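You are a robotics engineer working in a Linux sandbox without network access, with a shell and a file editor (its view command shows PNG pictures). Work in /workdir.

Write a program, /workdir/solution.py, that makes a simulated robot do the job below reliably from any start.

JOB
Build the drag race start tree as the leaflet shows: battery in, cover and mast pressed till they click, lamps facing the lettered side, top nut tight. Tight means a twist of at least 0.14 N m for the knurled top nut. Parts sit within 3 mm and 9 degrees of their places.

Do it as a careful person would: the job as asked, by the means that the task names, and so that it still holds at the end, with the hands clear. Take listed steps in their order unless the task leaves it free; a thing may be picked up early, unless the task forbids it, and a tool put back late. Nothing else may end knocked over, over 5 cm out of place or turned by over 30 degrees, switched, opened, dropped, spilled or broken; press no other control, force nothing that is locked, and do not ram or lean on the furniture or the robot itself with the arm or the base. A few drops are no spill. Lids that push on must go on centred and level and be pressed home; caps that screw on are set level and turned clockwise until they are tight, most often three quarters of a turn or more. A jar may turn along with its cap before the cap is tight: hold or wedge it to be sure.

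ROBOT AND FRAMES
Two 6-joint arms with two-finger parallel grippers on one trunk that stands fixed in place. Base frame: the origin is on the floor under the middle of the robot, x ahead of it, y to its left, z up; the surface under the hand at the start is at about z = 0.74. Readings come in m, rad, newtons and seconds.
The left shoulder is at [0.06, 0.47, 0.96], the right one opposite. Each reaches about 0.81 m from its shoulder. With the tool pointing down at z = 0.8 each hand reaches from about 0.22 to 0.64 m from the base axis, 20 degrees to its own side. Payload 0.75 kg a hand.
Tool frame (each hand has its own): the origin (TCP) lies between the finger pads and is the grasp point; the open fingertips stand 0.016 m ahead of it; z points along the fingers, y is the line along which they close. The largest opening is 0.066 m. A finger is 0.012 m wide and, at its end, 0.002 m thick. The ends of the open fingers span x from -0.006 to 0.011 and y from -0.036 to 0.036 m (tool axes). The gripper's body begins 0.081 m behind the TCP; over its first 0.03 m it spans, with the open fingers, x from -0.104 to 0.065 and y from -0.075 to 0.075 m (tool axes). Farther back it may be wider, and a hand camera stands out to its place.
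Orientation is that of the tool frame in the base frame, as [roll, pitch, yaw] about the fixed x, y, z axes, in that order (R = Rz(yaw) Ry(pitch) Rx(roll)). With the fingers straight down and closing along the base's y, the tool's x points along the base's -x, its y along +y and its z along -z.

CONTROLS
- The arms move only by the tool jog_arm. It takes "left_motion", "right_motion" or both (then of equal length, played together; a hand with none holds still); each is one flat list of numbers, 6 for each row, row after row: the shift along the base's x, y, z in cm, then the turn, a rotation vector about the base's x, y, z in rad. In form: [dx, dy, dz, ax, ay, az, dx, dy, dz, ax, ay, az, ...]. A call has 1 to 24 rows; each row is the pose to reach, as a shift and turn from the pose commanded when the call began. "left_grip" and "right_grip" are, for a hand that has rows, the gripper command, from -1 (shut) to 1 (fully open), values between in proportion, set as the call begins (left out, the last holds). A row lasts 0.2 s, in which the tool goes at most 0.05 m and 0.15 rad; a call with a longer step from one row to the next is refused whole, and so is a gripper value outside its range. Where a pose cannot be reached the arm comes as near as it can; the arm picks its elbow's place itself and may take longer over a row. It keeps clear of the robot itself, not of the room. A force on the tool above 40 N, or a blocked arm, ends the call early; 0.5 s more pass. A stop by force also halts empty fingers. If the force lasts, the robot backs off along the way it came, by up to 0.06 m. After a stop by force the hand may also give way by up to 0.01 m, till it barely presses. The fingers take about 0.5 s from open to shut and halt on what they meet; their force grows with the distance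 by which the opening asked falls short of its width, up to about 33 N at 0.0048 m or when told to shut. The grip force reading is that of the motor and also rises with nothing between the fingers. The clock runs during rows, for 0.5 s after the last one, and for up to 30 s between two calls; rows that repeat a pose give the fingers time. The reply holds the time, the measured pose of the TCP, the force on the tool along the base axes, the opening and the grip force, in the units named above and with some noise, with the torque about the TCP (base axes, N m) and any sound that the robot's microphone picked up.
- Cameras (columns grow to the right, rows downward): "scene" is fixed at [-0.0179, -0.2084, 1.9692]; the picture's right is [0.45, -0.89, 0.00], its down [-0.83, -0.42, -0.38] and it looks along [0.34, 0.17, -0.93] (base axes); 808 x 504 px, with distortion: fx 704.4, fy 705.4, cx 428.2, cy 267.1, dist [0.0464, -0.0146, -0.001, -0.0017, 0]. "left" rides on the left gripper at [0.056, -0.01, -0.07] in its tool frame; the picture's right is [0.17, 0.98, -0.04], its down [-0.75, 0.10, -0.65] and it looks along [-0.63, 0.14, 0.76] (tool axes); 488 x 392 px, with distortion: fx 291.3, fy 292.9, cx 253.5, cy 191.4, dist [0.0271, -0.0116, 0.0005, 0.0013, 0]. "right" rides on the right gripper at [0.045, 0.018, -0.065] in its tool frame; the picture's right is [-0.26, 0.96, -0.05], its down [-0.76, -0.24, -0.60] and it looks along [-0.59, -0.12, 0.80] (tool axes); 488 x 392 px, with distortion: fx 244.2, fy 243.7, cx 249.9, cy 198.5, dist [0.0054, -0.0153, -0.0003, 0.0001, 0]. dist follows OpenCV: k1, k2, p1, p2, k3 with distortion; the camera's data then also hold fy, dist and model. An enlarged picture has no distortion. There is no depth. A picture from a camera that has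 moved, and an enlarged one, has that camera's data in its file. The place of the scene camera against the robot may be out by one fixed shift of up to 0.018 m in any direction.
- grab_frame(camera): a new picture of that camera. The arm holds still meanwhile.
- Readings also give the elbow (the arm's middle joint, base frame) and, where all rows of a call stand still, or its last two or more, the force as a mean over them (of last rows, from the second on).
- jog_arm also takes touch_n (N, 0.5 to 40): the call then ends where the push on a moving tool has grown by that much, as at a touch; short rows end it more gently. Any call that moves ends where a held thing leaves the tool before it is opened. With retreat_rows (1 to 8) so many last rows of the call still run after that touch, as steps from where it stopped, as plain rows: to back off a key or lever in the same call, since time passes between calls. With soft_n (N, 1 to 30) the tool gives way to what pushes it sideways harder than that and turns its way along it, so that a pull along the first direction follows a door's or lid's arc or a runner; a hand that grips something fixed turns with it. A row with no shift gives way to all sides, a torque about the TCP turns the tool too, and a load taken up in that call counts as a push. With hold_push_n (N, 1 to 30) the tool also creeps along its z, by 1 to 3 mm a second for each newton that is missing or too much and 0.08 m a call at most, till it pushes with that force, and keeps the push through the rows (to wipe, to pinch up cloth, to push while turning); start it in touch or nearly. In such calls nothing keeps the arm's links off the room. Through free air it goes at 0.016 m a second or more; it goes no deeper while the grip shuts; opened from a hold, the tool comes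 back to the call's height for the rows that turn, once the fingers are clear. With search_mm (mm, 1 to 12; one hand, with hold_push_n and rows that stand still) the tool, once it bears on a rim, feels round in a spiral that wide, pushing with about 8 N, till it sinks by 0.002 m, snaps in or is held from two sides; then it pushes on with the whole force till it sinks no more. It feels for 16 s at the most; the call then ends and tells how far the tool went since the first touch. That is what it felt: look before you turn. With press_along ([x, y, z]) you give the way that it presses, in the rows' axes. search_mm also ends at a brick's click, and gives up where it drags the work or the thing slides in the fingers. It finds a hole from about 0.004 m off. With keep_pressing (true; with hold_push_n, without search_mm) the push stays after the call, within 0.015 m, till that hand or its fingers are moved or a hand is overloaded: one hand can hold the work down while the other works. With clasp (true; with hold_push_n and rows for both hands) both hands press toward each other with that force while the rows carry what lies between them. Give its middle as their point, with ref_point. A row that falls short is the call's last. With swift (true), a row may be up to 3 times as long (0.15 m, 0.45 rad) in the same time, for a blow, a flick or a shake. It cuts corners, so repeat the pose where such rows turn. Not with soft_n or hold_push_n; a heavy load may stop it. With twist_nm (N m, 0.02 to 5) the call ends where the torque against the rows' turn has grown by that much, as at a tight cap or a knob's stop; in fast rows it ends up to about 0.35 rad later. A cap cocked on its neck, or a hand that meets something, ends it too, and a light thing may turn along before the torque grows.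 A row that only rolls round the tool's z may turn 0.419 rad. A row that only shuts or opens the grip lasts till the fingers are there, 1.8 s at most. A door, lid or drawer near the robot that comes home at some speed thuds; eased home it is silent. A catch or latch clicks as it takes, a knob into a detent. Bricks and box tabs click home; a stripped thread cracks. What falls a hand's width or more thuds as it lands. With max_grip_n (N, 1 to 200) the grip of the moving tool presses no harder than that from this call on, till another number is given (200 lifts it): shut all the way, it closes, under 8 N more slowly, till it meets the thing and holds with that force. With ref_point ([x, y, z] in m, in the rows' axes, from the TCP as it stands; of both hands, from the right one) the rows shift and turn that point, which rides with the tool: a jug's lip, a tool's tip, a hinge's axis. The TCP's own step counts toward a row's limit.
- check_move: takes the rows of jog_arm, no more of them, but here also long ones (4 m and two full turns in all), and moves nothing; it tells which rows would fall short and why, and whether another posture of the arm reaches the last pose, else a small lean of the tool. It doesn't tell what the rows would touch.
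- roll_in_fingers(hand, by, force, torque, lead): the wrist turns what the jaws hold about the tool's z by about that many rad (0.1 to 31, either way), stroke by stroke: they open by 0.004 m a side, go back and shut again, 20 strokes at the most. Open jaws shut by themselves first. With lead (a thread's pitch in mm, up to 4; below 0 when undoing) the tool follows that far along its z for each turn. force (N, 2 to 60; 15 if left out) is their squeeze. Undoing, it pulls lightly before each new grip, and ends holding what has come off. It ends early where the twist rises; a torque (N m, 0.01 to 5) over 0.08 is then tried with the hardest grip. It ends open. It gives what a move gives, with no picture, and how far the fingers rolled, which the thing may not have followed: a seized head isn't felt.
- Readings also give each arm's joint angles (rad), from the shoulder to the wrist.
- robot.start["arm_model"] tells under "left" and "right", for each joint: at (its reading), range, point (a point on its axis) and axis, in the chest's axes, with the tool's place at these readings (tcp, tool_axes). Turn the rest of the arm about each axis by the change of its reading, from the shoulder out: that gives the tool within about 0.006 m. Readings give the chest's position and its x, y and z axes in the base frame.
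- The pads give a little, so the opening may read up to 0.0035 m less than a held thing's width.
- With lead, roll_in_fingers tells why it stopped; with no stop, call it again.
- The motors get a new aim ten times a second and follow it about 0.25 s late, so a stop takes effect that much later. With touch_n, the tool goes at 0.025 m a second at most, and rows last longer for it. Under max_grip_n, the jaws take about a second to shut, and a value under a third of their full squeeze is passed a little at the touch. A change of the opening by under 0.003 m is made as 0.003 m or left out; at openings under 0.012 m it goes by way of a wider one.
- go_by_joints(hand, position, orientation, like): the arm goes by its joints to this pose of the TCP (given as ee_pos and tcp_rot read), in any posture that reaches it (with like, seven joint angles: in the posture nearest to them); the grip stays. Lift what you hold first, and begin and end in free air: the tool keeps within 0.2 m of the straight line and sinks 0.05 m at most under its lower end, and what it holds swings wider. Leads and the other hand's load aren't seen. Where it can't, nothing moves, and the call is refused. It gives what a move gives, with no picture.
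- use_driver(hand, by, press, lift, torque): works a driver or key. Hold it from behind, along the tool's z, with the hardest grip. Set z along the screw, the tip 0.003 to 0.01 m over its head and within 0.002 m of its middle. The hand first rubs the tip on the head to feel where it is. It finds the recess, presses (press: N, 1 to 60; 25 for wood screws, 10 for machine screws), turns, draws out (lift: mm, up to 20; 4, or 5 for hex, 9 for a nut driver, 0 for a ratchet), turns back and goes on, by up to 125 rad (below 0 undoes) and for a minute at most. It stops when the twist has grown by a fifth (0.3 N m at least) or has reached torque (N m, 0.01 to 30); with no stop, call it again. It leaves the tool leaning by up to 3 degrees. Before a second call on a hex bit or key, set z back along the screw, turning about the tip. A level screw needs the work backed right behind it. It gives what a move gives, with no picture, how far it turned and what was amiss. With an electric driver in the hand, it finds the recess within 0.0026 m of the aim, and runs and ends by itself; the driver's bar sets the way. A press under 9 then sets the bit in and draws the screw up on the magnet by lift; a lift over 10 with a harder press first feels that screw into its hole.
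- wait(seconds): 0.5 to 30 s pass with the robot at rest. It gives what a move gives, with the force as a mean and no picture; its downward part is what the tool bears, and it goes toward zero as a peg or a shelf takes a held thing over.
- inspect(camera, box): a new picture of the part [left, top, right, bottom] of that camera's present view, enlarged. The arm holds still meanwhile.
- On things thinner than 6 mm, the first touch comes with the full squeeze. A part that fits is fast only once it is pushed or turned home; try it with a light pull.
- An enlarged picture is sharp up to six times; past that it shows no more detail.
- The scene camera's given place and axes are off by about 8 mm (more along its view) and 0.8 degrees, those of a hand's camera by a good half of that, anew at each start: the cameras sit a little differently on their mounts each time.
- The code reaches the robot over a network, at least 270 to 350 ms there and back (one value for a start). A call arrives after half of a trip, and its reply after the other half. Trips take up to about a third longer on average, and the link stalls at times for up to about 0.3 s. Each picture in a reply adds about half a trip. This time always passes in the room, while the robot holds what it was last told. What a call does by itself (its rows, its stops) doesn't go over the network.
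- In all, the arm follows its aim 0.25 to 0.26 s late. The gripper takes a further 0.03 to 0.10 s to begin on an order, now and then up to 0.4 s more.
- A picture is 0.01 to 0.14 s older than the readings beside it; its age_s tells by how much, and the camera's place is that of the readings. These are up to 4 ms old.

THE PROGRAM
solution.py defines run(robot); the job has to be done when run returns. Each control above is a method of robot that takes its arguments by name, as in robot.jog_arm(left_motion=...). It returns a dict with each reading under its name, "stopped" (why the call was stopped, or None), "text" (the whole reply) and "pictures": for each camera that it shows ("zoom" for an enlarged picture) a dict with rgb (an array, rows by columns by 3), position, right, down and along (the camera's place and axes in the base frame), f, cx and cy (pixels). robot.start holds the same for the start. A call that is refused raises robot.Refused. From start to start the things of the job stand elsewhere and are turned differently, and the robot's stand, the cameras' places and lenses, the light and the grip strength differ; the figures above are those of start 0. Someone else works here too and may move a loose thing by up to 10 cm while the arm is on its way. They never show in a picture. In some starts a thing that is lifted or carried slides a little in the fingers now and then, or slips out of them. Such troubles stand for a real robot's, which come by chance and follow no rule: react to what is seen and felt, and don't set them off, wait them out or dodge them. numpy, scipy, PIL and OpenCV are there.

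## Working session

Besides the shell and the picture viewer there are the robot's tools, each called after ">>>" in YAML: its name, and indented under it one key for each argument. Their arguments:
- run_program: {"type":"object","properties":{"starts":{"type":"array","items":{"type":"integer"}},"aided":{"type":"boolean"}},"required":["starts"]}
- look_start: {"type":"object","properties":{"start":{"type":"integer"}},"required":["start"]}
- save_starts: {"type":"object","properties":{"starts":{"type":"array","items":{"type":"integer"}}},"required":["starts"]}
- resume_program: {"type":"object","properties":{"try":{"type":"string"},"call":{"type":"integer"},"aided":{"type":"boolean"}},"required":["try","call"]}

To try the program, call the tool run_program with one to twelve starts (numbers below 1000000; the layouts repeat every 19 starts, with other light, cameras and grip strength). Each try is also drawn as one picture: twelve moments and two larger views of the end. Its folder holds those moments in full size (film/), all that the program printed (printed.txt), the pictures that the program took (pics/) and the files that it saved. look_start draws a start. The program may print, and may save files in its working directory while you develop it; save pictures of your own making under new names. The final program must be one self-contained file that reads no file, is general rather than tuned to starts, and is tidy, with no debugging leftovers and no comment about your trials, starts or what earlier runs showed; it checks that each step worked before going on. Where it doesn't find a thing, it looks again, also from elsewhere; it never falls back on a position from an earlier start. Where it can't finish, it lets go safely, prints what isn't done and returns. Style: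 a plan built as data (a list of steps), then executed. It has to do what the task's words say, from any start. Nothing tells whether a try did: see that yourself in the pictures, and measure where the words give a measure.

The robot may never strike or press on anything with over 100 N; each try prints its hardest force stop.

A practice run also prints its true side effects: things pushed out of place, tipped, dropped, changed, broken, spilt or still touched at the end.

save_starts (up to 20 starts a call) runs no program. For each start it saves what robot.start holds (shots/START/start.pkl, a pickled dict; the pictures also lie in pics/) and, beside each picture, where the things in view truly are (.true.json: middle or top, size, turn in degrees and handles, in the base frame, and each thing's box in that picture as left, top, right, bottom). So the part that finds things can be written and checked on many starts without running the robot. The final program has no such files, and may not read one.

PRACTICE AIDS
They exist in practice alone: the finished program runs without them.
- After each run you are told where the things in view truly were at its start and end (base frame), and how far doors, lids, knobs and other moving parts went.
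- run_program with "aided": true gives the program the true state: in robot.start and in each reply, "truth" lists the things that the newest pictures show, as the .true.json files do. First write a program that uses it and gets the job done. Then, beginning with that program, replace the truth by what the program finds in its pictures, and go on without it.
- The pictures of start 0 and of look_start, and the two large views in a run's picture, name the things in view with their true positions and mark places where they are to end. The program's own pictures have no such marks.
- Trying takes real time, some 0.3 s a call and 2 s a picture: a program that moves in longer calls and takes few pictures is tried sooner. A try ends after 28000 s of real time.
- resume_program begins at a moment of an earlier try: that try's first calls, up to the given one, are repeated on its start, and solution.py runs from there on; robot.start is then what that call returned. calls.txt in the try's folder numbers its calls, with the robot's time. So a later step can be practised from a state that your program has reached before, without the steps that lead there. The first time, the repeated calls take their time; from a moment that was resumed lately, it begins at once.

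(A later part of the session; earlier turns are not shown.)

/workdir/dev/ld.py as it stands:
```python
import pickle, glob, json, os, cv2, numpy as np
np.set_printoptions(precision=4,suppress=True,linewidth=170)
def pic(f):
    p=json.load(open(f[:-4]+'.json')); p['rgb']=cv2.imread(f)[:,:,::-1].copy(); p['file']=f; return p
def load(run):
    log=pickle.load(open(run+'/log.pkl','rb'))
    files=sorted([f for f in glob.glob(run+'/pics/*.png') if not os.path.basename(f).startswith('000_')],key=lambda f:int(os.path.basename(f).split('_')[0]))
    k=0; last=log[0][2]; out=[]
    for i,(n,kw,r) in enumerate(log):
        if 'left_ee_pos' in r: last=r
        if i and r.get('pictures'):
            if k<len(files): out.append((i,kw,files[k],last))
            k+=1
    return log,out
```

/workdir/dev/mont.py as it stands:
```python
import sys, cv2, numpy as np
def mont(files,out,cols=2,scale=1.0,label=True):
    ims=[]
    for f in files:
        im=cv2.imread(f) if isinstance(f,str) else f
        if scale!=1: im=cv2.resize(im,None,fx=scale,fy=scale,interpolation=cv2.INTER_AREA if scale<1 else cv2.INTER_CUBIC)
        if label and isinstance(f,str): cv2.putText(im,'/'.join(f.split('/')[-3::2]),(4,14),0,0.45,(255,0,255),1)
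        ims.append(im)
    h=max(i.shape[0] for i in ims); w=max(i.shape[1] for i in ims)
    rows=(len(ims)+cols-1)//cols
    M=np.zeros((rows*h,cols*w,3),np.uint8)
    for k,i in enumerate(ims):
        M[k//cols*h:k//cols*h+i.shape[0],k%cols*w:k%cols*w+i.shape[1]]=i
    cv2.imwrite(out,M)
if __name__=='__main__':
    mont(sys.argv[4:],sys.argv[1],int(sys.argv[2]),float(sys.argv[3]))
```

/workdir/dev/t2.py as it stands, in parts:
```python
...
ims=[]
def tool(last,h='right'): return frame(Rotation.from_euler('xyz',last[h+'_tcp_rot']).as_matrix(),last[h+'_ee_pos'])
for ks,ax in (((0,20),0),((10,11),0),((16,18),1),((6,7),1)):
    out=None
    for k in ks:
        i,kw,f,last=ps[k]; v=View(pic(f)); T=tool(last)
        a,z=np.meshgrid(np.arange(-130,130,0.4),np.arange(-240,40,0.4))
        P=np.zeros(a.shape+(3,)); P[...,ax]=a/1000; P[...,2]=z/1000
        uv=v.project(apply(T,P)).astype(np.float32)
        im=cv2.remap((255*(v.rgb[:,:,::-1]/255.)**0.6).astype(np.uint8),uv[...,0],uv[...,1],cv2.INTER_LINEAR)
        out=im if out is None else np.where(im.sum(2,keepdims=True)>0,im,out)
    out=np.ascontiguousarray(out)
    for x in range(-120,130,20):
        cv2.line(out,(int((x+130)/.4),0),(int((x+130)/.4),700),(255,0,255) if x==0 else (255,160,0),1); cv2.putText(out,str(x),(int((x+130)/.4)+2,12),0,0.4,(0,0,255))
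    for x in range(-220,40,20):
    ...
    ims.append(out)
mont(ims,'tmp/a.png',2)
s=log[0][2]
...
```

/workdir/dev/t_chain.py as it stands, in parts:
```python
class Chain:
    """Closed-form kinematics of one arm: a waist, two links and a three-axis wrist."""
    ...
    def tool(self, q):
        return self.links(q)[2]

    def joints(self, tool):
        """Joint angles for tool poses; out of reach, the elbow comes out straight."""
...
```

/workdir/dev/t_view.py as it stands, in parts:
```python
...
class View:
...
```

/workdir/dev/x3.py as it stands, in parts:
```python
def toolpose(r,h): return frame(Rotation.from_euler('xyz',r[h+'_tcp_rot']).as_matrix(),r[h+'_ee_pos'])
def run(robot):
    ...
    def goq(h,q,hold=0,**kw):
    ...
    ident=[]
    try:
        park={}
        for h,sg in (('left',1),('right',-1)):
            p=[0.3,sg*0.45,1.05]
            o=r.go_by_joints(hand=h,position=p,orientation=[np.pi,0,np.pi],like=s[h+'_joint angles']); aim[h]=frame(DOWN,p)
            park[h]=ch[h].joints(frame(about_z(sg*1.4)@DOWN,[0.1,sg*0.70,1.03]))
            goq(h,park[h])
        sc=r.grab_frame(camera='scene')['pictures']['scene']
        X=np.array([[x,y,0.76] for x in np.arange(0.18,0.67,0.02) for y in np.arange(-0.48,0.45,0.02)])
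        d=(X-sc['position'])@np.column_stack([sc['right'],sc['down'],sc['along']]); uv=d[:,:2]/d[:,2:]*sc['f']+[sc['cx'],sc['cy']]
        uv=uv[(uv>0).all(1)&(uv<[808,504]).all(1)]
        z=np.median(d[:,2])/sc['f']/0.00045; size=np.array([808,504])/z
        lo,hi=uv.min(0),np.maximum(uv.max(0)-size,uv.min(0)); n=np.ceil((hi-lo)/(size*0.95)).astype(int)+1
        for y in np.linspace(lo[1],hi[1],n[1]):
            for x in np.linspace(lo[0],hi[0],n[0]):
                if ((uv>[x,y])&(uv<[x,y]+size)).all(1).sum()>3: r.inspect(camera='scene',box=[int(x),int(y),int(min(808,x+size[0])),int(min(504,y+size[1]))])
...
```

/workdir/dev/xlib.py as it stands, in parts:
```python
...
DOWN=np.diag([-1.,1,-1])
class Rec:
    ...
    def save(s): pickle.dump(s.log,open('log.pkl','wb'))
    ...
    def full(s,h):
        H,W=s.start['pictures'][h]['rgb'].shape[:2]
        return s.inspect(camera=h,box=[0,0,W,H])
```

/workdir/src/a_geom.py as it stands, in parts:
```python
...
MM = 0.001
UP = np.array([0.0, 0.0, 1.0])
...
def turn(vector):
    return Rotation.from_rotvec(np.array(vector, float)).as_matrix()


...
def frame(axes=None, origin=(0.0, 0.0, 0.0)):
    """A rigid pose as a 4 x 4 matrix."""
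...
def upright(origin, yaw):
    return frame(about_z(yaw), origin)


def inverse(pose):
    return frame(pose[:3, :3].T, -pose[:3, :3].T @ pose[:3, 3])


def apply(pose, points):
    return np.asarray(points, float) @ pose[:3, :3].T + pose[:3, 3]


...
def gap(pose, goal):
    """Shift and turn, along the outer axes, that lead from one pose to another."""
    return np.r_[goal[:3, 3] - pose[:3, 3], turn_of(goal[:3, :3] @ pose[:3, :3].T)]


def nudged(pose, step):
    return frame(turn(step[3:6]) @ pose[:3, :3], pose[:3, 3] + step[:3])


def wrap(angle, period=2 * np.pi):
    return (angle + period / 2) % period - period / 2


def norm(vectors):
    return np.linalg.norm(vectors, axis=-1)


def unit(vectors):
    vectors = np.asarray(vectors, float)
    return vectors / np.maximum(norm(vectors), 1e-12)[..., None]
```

```bash
cd /workdir
cat > dev/t4.py <<'E'
import sys; sys.path.insert(0,'dev')
from ld import *
A=[];B=[]
for s in range(12):
    id=pickle.load(open(f'runs/006_start{s}/ident.pkl','rb'))
    for h in ('left','right'):
        d=np.array([(b-a)/2 for hh,q,a,b in id if hh==h])*1000; m=np.array([(b+a)/2-q for hh,q,a,b in id if hh==h])*1000
        print(s,h[0],'band',np.round(d.mean(0),1),'sd',np.round(d.std(0),1)[:3],'sag',np.round(m[:,1]),np.round(m[:,2]),np.round(m[:,4]),np.round(m[:,[0,3,5]].mean(0)))
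print([np.round(q,2) for hh,q,a,b in id])
E
python3 dev/t4.py
```

```text
0 l band [ 3.7 11.1  8.9  1.8  2.9  3.7] sd [1.4 4.3 3.2] sag [16. 17. 21.] [-0. 16.  4.] [11. -2.  4.] [1. 1. 1.]
0 r band [3.1 9.8 8.9 0.9 0.6 6.9] sd [1.1 0.9 0.8] sag [11. 23. 20.] [13.  5. 13.] [-1.  1. -3.] [ 3. -1.  2.]
1 l band [ 3.4  9.6 10.4  4.   0.6  4. ] sd [1.5 2.7 4.5] sag [14. 17. 17.] [ 3. 12. 13.] [ 6.  3. -2.] [-1.  1.  0.]
1 r band [ 4.4 13.2  2.1  3.3  5.   2.6] sd [1.2 1.7 2.2] sag [12. 21. 20.] [12. 12. 11.] [-1.  1.  1.] [ 2. -1.  3.]
2 l band [ 2.5 10.6  7.8  1.   2.7  3.6] sd [2.  1.9 1.3] sag [14. 18. 19.] [15.  2. 11.] [-4. 11. -1.] [ 4. -0.  5.]
2 r band [ 4.7 10.1  8.3  3.   1.   4.8] sd [1.  4.9 4.9] sag [13. 18. 26.] [12. 12.  1.] [-0.  2.  5.] [-3.  1. -2.]
3 l band [ 2.4 12.1  4.8  2.1  2.7  3.9] sd [2.4 2.3 1.8] sag [11. 18. 22.] [12. 11.  6.] [-3.  3.  3.] [-0.  1. -1.]
3 r band [ 2.8 11.4  8.   2.   1.6  2.9] sd [0.7 1.1 0.7] sag [15. 20. 16.] [ 8. 10. 17.] [ 2.  2. -5.] [-1. -0.  0.]
4 l band [ 1.8 11.7  5.5  2.2  3.3  1.8] sd [1.  3.3 0.5] sag [15. 18. 22.] [-1.  9.  4.] [11.  5.  2.] [-2. -1. -1.]
4 r band [ 3.3 10.6  5.2  1.2  5.3  3.8] sd [2.8 4.  4.5] sag [13. 21. 18.] [14.  6. 15.] [-3.  3. -2.] [-2. -0. -2.]
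5 l band [1.4 9.4 7.  3.  2.  1.8] sd [1.8 4.2 2.9] sag [14. 19. 18.] [12. 12. 13.] [-1.  2.  2.] [ 1. -0.  2.]
5 r band [ 5.3 10.8  7.3  1.1  1.5  5.4] sd [1.1 1.7 3. ] sag [15. 18. 19.] [11. 16. 14.] [-3. -5. -5.] [ 1. -2.  1.]
6 l band [ 2.3 11.8  5.5  2.   3.4  4.8] sd [0.8 2.5 0.7] sag [15. 21. 22.] [ 8. 12.  7.] [ 2. -0.  2.] [ 1. -2.  3.]
6 r band [ 2.3 13.1  6.9  3.1  3.4  5.3] sd [0.6 1.1 0.2] sag [16. 20. 22.] [ 4. 10.  7.] [4. 4. 3.] [ 0. -2.  2.]
7 l band [ 3.4 11.4  6.9  1.4  0.6  5.4] sd [0.3 1.4 2.2] sag [12. 21. 16.] [12.  8. 15.] [-1.  3. -6.] [ 1.  0. -1.]
7 r band [ 2.  10.7  9.4  2.7  0.1  2.6] sd [1.3 1.4 1. ] sag [15. 17. 17.] [ 8. 11. 13.] [ 1.  3. -4.] [ 1. -1.  1.]
8 l band [ 3.  11.5 10.1  3.6  0.1  3.4] sd [0.5 1.2 0.7] sag [18. 21. 23.] [4. 8. 9.] [4. 5. 3.] [1. 1. 2.]
8 r band [ 2.  12.3  5.9  2.7  1.9  4.2] sd [1.1 2.1 3.8] sag [ 7. 19. 21.] [16.  7.  9.] [-1.  5. -3.] [-0. -2.  0.]
9 l band [ 5.7 10.8  5.2  2.2  2.5  3.9] sd [1.8 2.8 2.4] sag [15. 13. 17.] [ 9. 16. 14.] [-1.  0. -2.] [-2.  1. -2.]
9 r band [ 2.4 10.1  7.6  3.5  2.8  5. ] sd [1.2 4.3 3.1] sag [17. 16. 21.] [ 8. 10.  6.] [-3.  5.  3.] [-0. -1.  0.]
10 l band [ 3.4 12.1  5.4  2.   2.6  3.3] sd [0.4 0.9 1.8] sag [15. 18. 20.] [ 6. 12.  8.] [3. 1. 1.] [-0.  0. -2.]
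10 r band [ 3.  11.6  7.4  1.9  2.   6.8] sd [2.4 1.6 0.2] sag [16. 16. 17.] [ 9. 15. 13.] [ 2. -1. -1.] [-1. -2. -1.]
11 l band [ 4.2 13.5  3.2  0.9  5.2  3.6] sd [0.4 2.6 2.6] sag [12. 20. 21.] [10.  7.  8.] [2. 4. 0.] [-0. -2.  1.]
11 r band [ 3.2 12.7  4.4  2.1  4.7  3.6] sd [0.5 1.5 0.4] sag [14. 20. 20.] [8. 8. 9.] [2. 5. 2.] [ 1. -2.  1.]
[array([-0.93,  0.18,  1.59,  0.  ,  1.37,  0.  ]), array([-0.93,  0.49,  1.21, -0.  ,  1.14, -0.  ]), array([-0.93,  0.59,  1.06, -0.  ,  1.49, -1.  ]), array([0.95, 0.18, 1.59, 0.  , 1.37, 0.  ]), array([ 0.95,  0.49,  1.21,  0.  ,  1.14, -0.  ]), array([ 0.95,  0.59,  1.06,  0.  ,  1.49, -1.  ])]
```

```bash
cd /workdir && python3 - <<'E'
s=open('dev/x3.py').read()
head=s[:s.index("        sc=r.grab_frame")]
open('dev/x4.py','w').write(head+'''
        h='right'
        q0=np.array([0.3,0.35,1.5,0,1.3,0.]); d=np.array([1,1,-1.5,0,1,1.])
        for step,kw,hold in ((0.002,{},0),(0.005,{},0),(0.01,{},0),(0.02,{},0),(0.04,{},0),(0.02,{},4),(0.02,dict(touch_n=30),0)):
            goq(h,q0-d*0.08); goq(h,q0)
            out=[]
            for i in range(1,13):
                q=q0+d*step*i
                a=goq(h,q,hold=hold,**kw); r.wait(seconds=0.5); a2=ch[h].joints(toolpose(r.last,h)); b=goq(h,q)
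                ident.append((step,str(kw),hold,q,a,a2,b))
    finally:
        r.save(); pickle.dump(ident,open('ident.pkl','wb'))
''')
E
cat dev/xlib.py src/a_geom.py dev/t_chain.py dev/x4.py > solution.py
cat > dev/t5.py <<'E'
import sys; sys.path.insert(0,'dev')
from ld import *
exec(open('src/a_geom.py').read()); exec(open('dev/t_chain.py').read())
run=sys.argv[1]
log,_=load(run); s=log[0][2]; ch=Chain(s['arm_model']['right'],frame(None,s['chest position']))
id=pickle.load(open(run+'/ident.pkl','rb'))
lag=np.array([-3.2,-11.3+19,7+10,0,-2.5+1,-4])/1000
for k in range(0,len(id),12):
    print(id[k][:3],'mm/step',norm(gap(ch.tool(id[k][3]),ch.tool(id[k+1][3]))[:3])*1000)
    G=np.array([gap(ch.tool(e[3]),ch.tool(e[5]-lag)) for e in id[k:k+12]])*1000
    print(np.round(G.T[:3],1))
    print(' settle',np.round(np.mean([e[5]-e[4] for e in id[k:k+12]],0)*1000,1),'zero call',np.round(np.abs([e[6]-e[5] for e in id[k:k+12]]).max(0)*1000,1))
E
```

```text
(no output)
```

>>> run_program:
  starts: [10]
  aided: true

```text
start 10: the program ran to its end; ended at 334 s after 270 calls; force stops 0; side effects: none; picture: runs/007_start10/film.png
truly, at the start (base frame, m): start tree base middle [0.5, 0.0, 0.764], turned 6.0 degrees; block battery middle [0.455, 0.189, 0.753], turned -50.0 degrees; red lamp pod middle [0.534, 0.152, 0.755], turned 87.0 degrees; green lamp pod middle [0.568, -0.117, 0.755], turned -51.0 degrees; amber lamp pod middle [0.348, 0.1, 0.755], turned -87.0 degrees; amber lamp pod middle [0.4, -0.172, 0.755], turned 108.0 degrees; amber lamp pod middle [0.373, 0.19, 0.755], turned -166.0 degrees; white lamp pod middle [0.468, -0.111, 0.755], turned 17.0 degrees; battery cover middle [0.375, -0.084, 0.756], turned -90.0 degrees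; square mast middle [0.56, -0.207, 0.832], turned -88.0 degrees; knurled top nut middle [0.431, -0.296, 0.755], turned -101.0 degrees
truly, at the end (base frame, m): start tree base middle [0.5, 0.0, 0.764], turned 6.0 degrees; block battery middle [0.455, 0.189, 0.753], turned -50.0 degrees; red lamp pod middle [0.534, 0.152, 0.755], turned 87.0 degrees; green lamp pod middle [0.568, -0.117, 0.755], turned -51.0 degrees; amber lamp pod middle [0.348, 0.1, 0.755], turned -87.0 degrees; amber lamp pod middle [0.4, -0.172, 0.755], turned 108.0 degrees; amber lamp pod middle [0.373, 0.19, 0.755], turned -166.0 degrees; white lamp pod middle [0.468, -0.111, 0.755], turned 17.0 degrees; battery cover middle [0.375, -0.084, 0.756], turned -90.0 degrees; square mast middle [0.56, -0.207, 0.832], turned -88.0 degrees; knurled top nut middle [0.431, -0.296, 0.755], turned -101.0 degrees; boxed car middle [0.469, -0.444, 0.761], turned 39.0 degrees; flat teal box left front ear middle [0.451, -0.534, 0.744], turned to -0.0 degrees (shut 90.0, open 0.0); flat teal box left side middle [0.544, -0.529, 0.744], turned to 0.0 degrees (shut 90.0, open 0.0); start tree leaflet middle [0.746, -0.029, 0.875], turned -88.0 degrees; flat teal box left back ear middle [0.634, -0.526, 0.744], turned to 0.0 degrees (shut 90.0, open 0.0)
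truly, parts that move: flat teal box left front ear turns from 90 (shut) to 0 (open) degrees: -0 at the start, -0 to -0 on the way, -0 at the end; flat teal box inner wall turns from 90 (shut) to 0 (open) degrees: 0 at the start, 0 to 0 on the way, 0 at the end; flat teal box wall top turns from 90 (shut) to 0 (open) degrees: -0 at the start, -0 to -0 on the way, -0 at the end; flat teal box front wall turns from 90 (shut) to 0 (open) degrees: -0 at the start, -0 to -0 on the way, -0 at the end; flat teal box left side turns from 90 (shut) to 0 (open) degrees: 0 at the start, 0 to 0 on the way, 0 at the end; flat teal box left back ear turns from 90 (shut) to 0 (open) degrees: 0 at the start, 0 to 0 on the way, 0 at the end
```

```bash
cd /workdir && python3 dev/t5.py runs/007_start10
```

```text
(0.002, '{}', 0) mm/step 0.9112307237700696
[[-0.6 -0.  -0.5 -0.1 -0.8 -0.3 -0.6 -0.5 -0.7 -0.1 -0.4  0.1]
 [-0.6 -1.2 -1.1 -1.  -0.8 -1.  -0.4 -0.7 -0.3 -0.8 -0.3 -0.7]
 [-0.   1.1  1.   0.9  0.6  0.3  0.7  0.3  1.   0.3  1.1  0.6]]
 settle [-0.1  0.4 -0.5 -0.   0.2 -0.1] zero call [0. 0. 0. 0. 0. 0.]
(0.005, '{}', 0) mm/step 2.280070631890286
[[-0.2 -0.3  0.1 -0.2 -0.4 -0.3 -0.4 -0.4  0.1  0.1 -0.4 -0.3]
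 [-1.  -1.1 -0.7 -1.  -0.1 -0.6 -0.3 -0.3 -0.3 -0.6 -0.3 -0.4]
 [ 0.9  1.2  0.7  1.1  1.2  0.8  1.6  0.9  0.8  1.4  0.9  1.4]]
 settle [ 0.1  0.2 -0.3  0.   0.3  0.1] zero call [0. 0. 0. 0. 0. 0.]
(0.01, '{}', 0) mm/step 4.566759160690646
[[-0.8 -0.3 -0.2 -0.7 -0.1  0.3 -0.4 -0.1  0.  -0.8 -0.2 -0.5]
 [-0.6 -1.1 -0.3 -0.2 -0.1 -0.5  0.1 -0.9 -1.1  0.3 -0.7 -0.5]
 [ 1.1  0.9  1.1  1.3  0.7  1.2  0.9  0.6  0.5  0.9  0.7  0.8]]
 settle [ 0.   0.6 -1.   0.1  0.9  0. ] zero call [0. 0. 0. 0. 0. 0.]
(0.02, '{}', 0) mm/step 9.159771407262179
[[ 0.1 -1.1 -0.9  0.1 -0.7  0.7 -0.5 -0.5  0.4 -0.5 -0.3  0. ]
 [-0.3 -0.4 -0.  -0.3 -0.3 -0.8 -0.1  0.3  0.1 -0.5 -0.8 -0.8]
 [ 1.2  0.8  0.9  0.7  0.7  0.9  0.8  1.   0.1  0.4 -0.3  0.3]]
 settle [ 0.   1.  -1.6  0.2  1.2  0.7] zero call [0. 0. 0. 0. 0. 0.]
(0.04, '{}', 0) mm/step 18.42269535779147
[[-0.5 -0.9 -1.1 -0.4 -1.2 -1.  -0.9 -1.  -0.8 -0.4 -0.8 -1. ]
 [-1.2 -0.7  0.4 -0.7  0.6  0.2  0.4  0.4  0.9  0.8  0.4  1. ]
 [ 0.4  0.5  0.6  0.8  0.2 -0.5  0.4  0.7  0.1 -0.  -0.1  0.2]]
 settle [-0.   1.3 -2.4  0.2  2.1  1.2] zero call [0. 0. 0. 0. 0. 0.]
(0.02, '{}', 4) mm/step 9.159771407262179
[[-0.5 -0.6 -1.1 -0.4 -0.5 -0.5 -1.2 -0.6  0.3 -0.7 -0.3 -0.5]
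 [-0.2 -0.1  0.7  0.6 -0.5  0.9  0.7  0.1 -0.6 -0.3  0.3  0.1]
 [ 0.2 -0.1  0.7  0.6  0.5  0.7  0.9  0.6  0.9  0.5  0.9  0. ]]
 settle [0. 0. 0. 0. 0. 0.] zero call [0.2 0.1 0.2 0.  0.1 0.2]
(0.02, "{'touch_n': 30}", 0) mm/step 9.159771407262179
[[-0.  -0.5 -0.9 -0.2 -0.4 -0.5 -0.3 -0.5 -1.  -0.4 -1.  -0.5]
 [ 0.3 -0.   0.3 -0.2  0.3  0.3  0.  -0.8  0.1  0.3  0.5 -0.2]
 [ 1.4  0.9  0.9  0.5  0.9  1.   0.2  0.9  1.2  0.6  1.2  0.6]]
 settle [ 0.2  0.8 -1.  -0.   0.8  0.6] zero call [0. 0. 0. 0. 0. 0.]
```

```bash
cd /workdir
cat > dev/t6.py <<'E'
import sys; sys.path.insert(0,'dev')
from ld import *
exec(open('src/a_geom.py').read()); exec(open('dev/t_view.py').read())
def reg(a,b):
    # warp b (zoomed) into a, residual affine
    k=a.f/b.f
    g=cv2.GaussianBlur(b.rgb.mean(2).astype(np.float32),(0,0),0.45/k)
    M=np.array([[k,0,a.cx-k*b.cx],[0,k,a.cy-k*b.cy]])
    w=cv2.warpAffine(g,M,a.rgb.shape[1::-1]); m=cv2.erode(cv2.warpAffine(np.ones_like(g),M,a.rgb.shape[1::-1]),np.ones((7,7)))>0.99
    r,c=np.nonzero(m); sl=np.s_[r.min():r.max(),c.min():c.max()]
    W=np.eye(2,3,dtype=np.float32)
    cc,W=cv2.findTransformECC(w[sl],a.rgb.mean(2).astype(np.float32)[sl],W,cv2.MOTION_AFFINE,(3,100,1e-6),None,1)
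    ctr=np.array([(c.max()-c.min())/2,(r.max()-r.min())/2,1])
    return k,W@ctr-ctr[:2],W[0,0],W[1,1]
for s in (0,1,2,3):
    log,ps=load(f'runs/006_start{s}')
    P=[pic(p[2]) for p in ps]; V=[View(p) for p in P]
    print(s,'scene',P[0]['fy']/P[0]['f'],reg(V[0],V[4]),reg(V[0],V[6]))
    for o,h in ((-11,'left'),(-5,'right')):
        p=log[0][2]['pictures'][h]
        print('   ',p['fy']/p['f'],reg(V[o],V[o+1]))
E
python3 dev/t6.py
```

```text
0 scene 1.001419647927314 (0.24217836759953243, array([-0.3386, -0.4052]), np.float32(1.0005442), np.float32(0.9987776)) (0.24217836759953243, array([-0.075, -0.322]), np.float32(1.0054762), np.float32(0.9960987))
    1.005492619292825 (0.6500661084178052, array([-0.1176, -0.1124]), np.float32(1.0007313), np.float32(1.0006175))
    0.997952497952498 (0.5680876979293544, array([-0.1486, -0.1443]), np.float32(1.0002929), np.float32(0.99975216))
1 scene 0.998391107210765 (0.3053868143648383, array([-0.2844, -0.3372]), np.float32(0.9999744), np.float32(0.99997634)) (0.30555058991776907, array([-0.3296, -0.3391]), np.float32(1.0002537), np.float32(0.99978995))
    0.9995670995670995 (0.5534233593935086, array([-0.1553, -0.093 ]), np.float32(1.0000135), np.float32(0.99915946))
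    0.9967093235831811 (0.6126325088339222, array([-0.1044, -0.1837]), np.float32(0.9999172), np.float32(1.0000912))
2 scene 1.0002159360829195 (0.21437829830571245, array([-0.3274, -0.3718]), np.float32(1.0015115), np.float32(1.0001788)) (0.21487564959168526, array([-0.3682, -0.2751]), np.float32(1.0016718), np.float32(1.002787))
    1.0025167785234899 (0.5600843288826424, array([-0.1895, -0.1477]), np.float32(1.000218), np.float32(0.9995625))
    1.0027089783281735 (0.623075100687041, array([-0.1597, -0.0673]), np.float32(0.9997404), np.float32(1.0000132))
3 scene 1.003553660270078 (0.26669193953466325, array([-0.3201, -0.3498]), np.float32(1.0002875), np.float32(0.99860317)) (0.26669193953466325, array([-0.2717, -0.3455]), np.float32(1.0015771), np.float32(1.0016508))
    0.9995604395604396 (0.5291863871985576, array([-0.2297, -0.1684]), np.float32(1.0002607), np.float32(0.99983996))
    0.9973353635325467 (0.598959511422755, array([-0.2629, -0.0706]), np.float32(1.0001737), np.float32(0.99981105))
```

```bash
cd /workdir && cat > src/b_view.py <<'E'

# ---------------------------------------------------------------- pictures and the mat's grid

GRID = 10 * MM


class View:
    """An undistorted picture with its camera's pose, as given and as best known."""

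    def __init__(self, picture):
        self.rgb = np.ascontiguousarray(picture["rgb"]).astype(np.uint8)
        self.size = np.array(self.rgb.shape[1::-1])
        self.f = float(picture["f"])
        self.centre = np.array([picture["cx"], picture["cy"]], float) - 0.5
        if picture.get("dist") is not None:
            ideal = np.array([[self.f, 0, self.centre[0]], [0, self.f, self.centre[1]], [0, 0, 1]])
            lens = ideal.copy()
            lens[1, 1] = picture.get("fy", self.f)
            maps = cv2.initUndistortRectifyMap(lens, np.array(picture["dist"], float), None, ideal,
                                               self.rgb.shape[1::-1], cv2.CV_32FC1)
            self.rgb = cv2.remap(self.rgb, *maps, cv2.INTER_CUBIC, borderMode=cv2.BORDER_REPLICATE)
        axes = np.column_stack([picture[key] for key in ("right", "down", "along")])
        self.given = frame(Rotation.from_matrix(axes).as_matrix(), picture["position"])
        self.pose = self.given.copy()
        self.cache = {}

    @property
    def eye(self):
        return self.pose[:3, 3]

    def depth(self, points):
        return (np.asarray(points) - self.eye) @ self.pose[:3, 2]

    def project(self, points):
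        local = (np.asarray(points) - self.eye) @ self.pose[:3, :3]
        return local[..., :2] / np.maximum(local[..., 2:], MM) * self.f + self.centre

    def shows(self, points, border=3):
        pixels = self.project(points)
        return ((pixels > border) & (pixels < self.size - 1 - border)).all(-1) & (self.depth(points) > 0.02)

    def rays(self, pixels):
        pixels = np.asarray(pixels, float)
        return np.concatenate([(pixels - self.centre) / self.f, np.ones(pixels.shape[:-1] + (1,))], -1)

    def on_level(self, pixels, height):
        rays = self.rays(pixels) @ self.pose[:3, :3].T
        return self.eye + rays * (height - self.eye[2]) / np.minimum(rays[..., 2:], -0.05)

    def pixels_per_mm(self, point):
        return self.f * MM / max(float(self.depth(point)), 0.02)

    def colours(self, points):
        return sample(self.rgb, self.project(points)).astype(float)


def sample(image, pixels, mode=cv2.INTER_LINEAR):
    flat = np.asarray(pixels, np.float32).reshape(-1, pixels.shape[-2], 2)
    values = cv2.remap(image, flat, None, mode, borderMode=cv2.BORDER_REPLICATE)
    return values.reshape(pixels.shape[:-1] + image.shape[2:])


def grid_lines(view, height):
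    """Rays to points on thin bright lines, the lines' normals, and their width as an angle."""
    above = view.eye[2] - height
    sigma = float(np.clip(0.35 * MM * view.f / above, 0.9, 2.5))
    grey = cv2.GaussianBlur(np.log(view.rgb.astype(np.float32).mean(2) + 12), (0, 0), sigma)
    gx, gy, xx, yy, xy = (cv2.Sobel(grey, -1, a, b, scale=(a + b) / 8)
                          for a, b in ((1, 0), (0, 1), (2, 0), (0, 2), (1, 1)))
    bend = np.maximum(np.hypot((xx - yy) / 2, xy) - (xx + yy) / 2, 1e-6)
    across = 0.5 * np.arctan2(cv2.GaussianBlur(-2 * xy * bend, (0, 0), 1.3 * sigma),
                              cv2.GaussianBlur((yy - xx) * bend, (0, 0), 1.3 * sigma))
    nx, ny = np.cos(across), np.sin(across)
    off = (gx * nx + gy * ny) / bend
    span = cv2.morphologyEx(grey, cv2.MORPH_GRADIENT, np.ones((2 * int(2.5 * sigma) + 1,) * 2, np.uint8))
    on = (np.abs(off) < 0.55) & (bend * sigma ** 2 > 0.005) & (span < 0.35) & (grey > np.log(55))
    on[:4] = on[-4:] = False
    on[:, :4] = on[:, -4:] = False
    normals = np.c_[nx[on], ny[on]]
    rays = view.rays(np.argwhere(on)[:, ::-1] + normals * off[on][:, None])
    sink = rays @ view.pose[2, :3]
    keep = np.flatnonzero((sink < -0.2) & (view.f * GRID * sink ** 2 / above / norm(rays) > 3.5 * sigma))
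    keep = np.sort(keep[np.argsort(bend[on][keep])[len(keep) // 3:]])
    return rays[keep], normals[keep], np.full(len(keep), sigma / view.f)


def line_misfit(axes, rays, normals):
    """Sine of the angle between each line and either direction of the grid."""
    return np.array([(unit(axes[k, :2] - rays[:, :2] * axes[k, 2]) * normals).sum(1) for k in (0, 1)])


def on_floor(pose, rays):
    rays = rays @ pose[:3, :3].T
    return pose[:2, 3] - rays[:, :2] / rays[:, 2:] * pose[2, 3]


def grid_pose(lines, guess, tilt_known=False):
    """A camera's pose over the grid, in the grid's frame and up to whole cells, or None."""
    rays, normals, widths = (part[::max(1, len(part) // 6000)] for part in lines)
    if len(rays) < 200:
        return None
    axes = guess[:3, :3]
    for slack in (0.25, 0.2, 0.15, 0.1, 0.1, 0.07, 0.07, 0.05, 0.05, 0.05):
        both = line_misfit(axes, rays, normals)
        pick = np.abs(both).argmin(0), np.arange(len(rays))
        miss = both[pick]
        slope = np.stack([line_misfit(turn(e) @ axes, rays, normals)[pick] - miss for e in 1e-4 * np.eye(3)], 1) / 1e-4
        weight = 1 / (1 + (miss / slack) ** 2) ** 2
        damping = np.diag([1e5, 1e5, 0.3] if tilt_known else [0.3] * 3)
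        axes = turn(-1.3 * np.linalg.solve(slope.T * weight @ slope + damping, slope.T @ (weight * miss))) @ axes
    keep = np.abs(miss) < 0.2
    if keep.sum() < 150:
        return None
    rays, normals, widths, family = rays[keep], normals[keep], widths[keep], 1 - pick[0][keep]
    pick = np.arange(len(rays)), family

    # Height and phase come from the densest patch; the fit then grows outward from it.
    height = guess[2, 3]
    flat = on_floor(frame(axes, UP), rays)
    radius = max(0.035 / height, 0.07)
    seeds = flat[::max(1, len(flat) // 150)]
    heights = height + np.linspace(-1, 1, 121) * min(0.03 + 0.03 * height, 0.3 * height)
    best, most = None, 0
    for _ in range(4):
        if not len(seeds) or most > 0.6 * len(rays):
            break
        close = norm(seeds[:, None] - flat[None, ::3]) < radius
        middle = seeds[np.minimum(close @ family[::3], close @ (1 - family[::3])).argmax()]
        seeds = seeds[norm(seeds - middle) > 1.5 * radius]
        away = norm(flat - middle) / radius
        waves = np.array([np.exp(2j * np.pi / GRID * np.outer(heights, (flat - middle)[(away < 1) & (family == k), k]))
                          .sum(1) for k in (0, 1)])
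        top = np.abs(waves).sum(0).argmax()
        pose = frame(axes, np.r_[-np.angle(waves[:, top]) / (2 * np.pi) * GRID - middle * heights[top], heights[top]])
        for reach, slack in ((1, 1.5), (1.3, 1.5), (1.7, 1.5), (2.2, 1), (3, 1), (4.5, 1), (7, 0.7), (30, 0.5), (30, 0.5)):
            at = on_floor(pose, rays)[pick]
            line = np.abs(on_floor(pose, rays + np.c_[normals, 0 * widths] * widths[:, None])[pick] - at) + 1e-9
            miss = wrap(at, GRID) / line
            slope = np.stack([on_floor(nudged(pose, e), rays)[pick] - at for e in 1e-5 * np.eye(6)], 1)
            slope /= 1e-5 * line[:, None]
            weight = (away < reach) / (1 + (miss / slack) ** 2) ** 2
            firmness = slope.T * weight @ slope + np.diag([1e4] * 3 + [3e3] * 3)
            pose = nudged(pose, -np.linalg.solve(firmness, slope.T @ (weight * miss)))
        agree = [np.cos(2 * np.pi * at[family == k] / GRID).sum() for k in (0, 1)]
        if min(agree) > 60 and sum(agree) > max(most, 0.15 * len(rays)):
            best, most = (pose, firmness), sum(agree)
    return best

E
cat > dev/common.py <<'E'
import sys; sys.path.insert(0,'/workdir/dev')
from ld import *
from mont import mont
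import time
for _f in sorted(glob.glob('/workdir/src/[a-y]_*.py')): exec(compile(open(_f).read(),_f,'exec'))
def truth(log):
    T={}
    for n,kw,r in log[:25]:
        for t in r.get('truth',[]):
            if 'size' in t: T.setdefault((t['name'],round(t['centre'][0],2),round(t['centre'][1],2)),t)
    return list(T.values())
def toolpose(r,h): return frame(Rotation.from_euler('xyz',r[h+'_tcp_rot']).as_matrix(),r[h+'_ee_pos'])
E
cat > dev/t7.py <<'E'
exec(open('dev/common.py').read())
log,ps=load('runs/006_start1'); T=truth(log)
V=[View(pic(p[2])) for p in ps if p[1]['camera']=='scene' and 'box' in p[1]]
mat=upright([0.4,-0.15,0.749],np.radians(-99.6))
L=[grid_lines(v,0.749) for v in V]; L=[np.concatenate(x) for x in zip(*L)]
t0=time.time(); P,H=grid_pose(L,inverse(mat)@V[0].given,True); P=mat@P
print(len(L[0]),gap(V[0].given,P),np.sqrt(np.diag(np.linalg.inv(H))),time.time()-t0)
pickle.dump(P,open('tmp/scene1.pkl','wb'))
ims=[]
for f,name,z,half in (('002','base',16,80),('002','base',38,80),('003','block',17.5,40),('009','amber',21,40),('011','cover',23,40),('012','mast',25,40)):
    v=View(pic(f'runs/003_start1/pics/{f}_zoom.png')); v.pose=P
    t=[t for t in T if name in t['name']][-1]
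    O=upright(np.r_[t['centre'][:2],0.749],np.radians(t['yaw']))
    k=half/250; a,b=np.meshgrid(np.arange(-250,250)*k,-np.arange(-250,250)*k)
    im=sample(v.rgb,v.project(apply(O,np.stack([a,b,0*a+z],-1)*MM)))[:,:,::-1].copy()
    for x in range(-half,half,10):
        p=int(250+x/k); cv2.line(im,(p,0),(p,12),(0,0,255)); cv2.putText(im,str(x),(p-8,24),0,0.33,(0,0,255)); cv2.line(im,(0,p),(12,p),(0,0,255)); cv2.putText(im,str(-x),(14,p+3),0,0.33,(0,0,255))
    ims.append(im)
mont(ims,'tmp/a.png',3)
E
python3 dev/t7.py
```

```text
206833 [ 0.0575  0.1507  0.0018  0.0091 -0.0075 -0.005 ] [0.0003 0.0003 0.0002 0.0004 0.0003 0.0001] 0.0726625919342041
```

View /workdir/tmp/a.png

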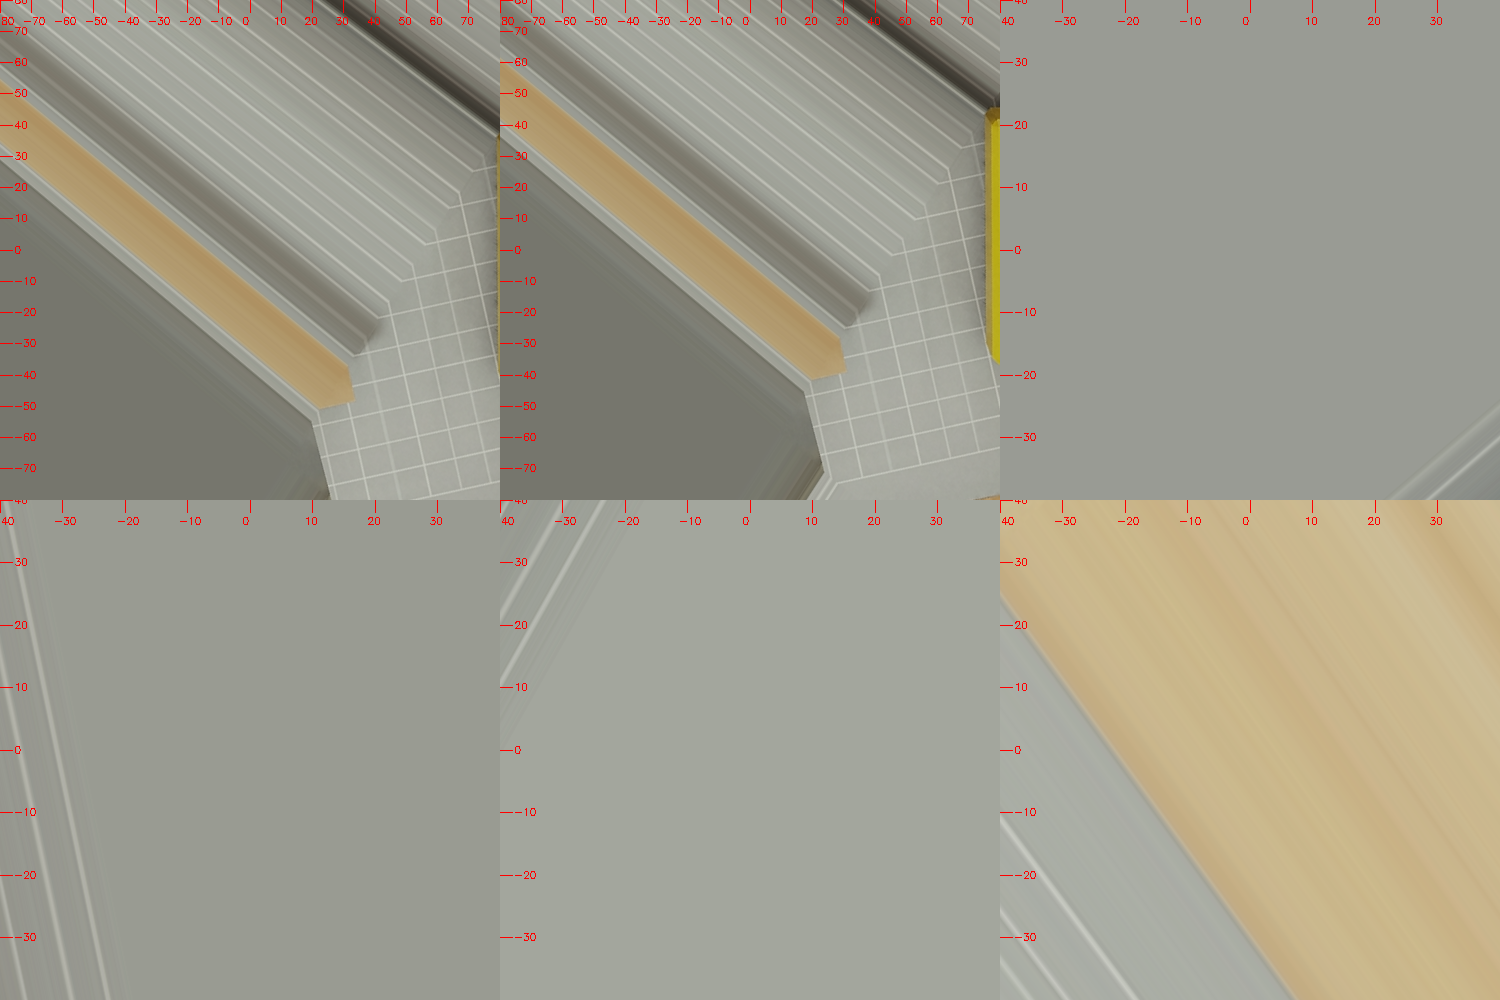

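```bash
cd /workdir && python3 - <<'E'
s=open('src/b_view.py').read()
s=s.replace("""            best, most = (pose, firmness), sum(agree)
""","""            pose[:2, 3] = guess[:2, 3] + wrap(pose[:2, 3] - guess[:2, 3], GRID)
            best, most = (pose, firmness), sum(agree)
""").replace("in the grid's frame and up to whole cells, or None.","in the cell nearest to the guess, and how firm it is; or None.")
open('src/b_view.py','w').write(s)
E
python3 dev/t7.py
```

```text
206833 [ 0.0012 -0.002   0.0018  0.0091 -0.0075 -0.005 ] [0.0003 0.0003 0.0002 0.0004 0.0003 0.0001] 0.07413864135742188
```

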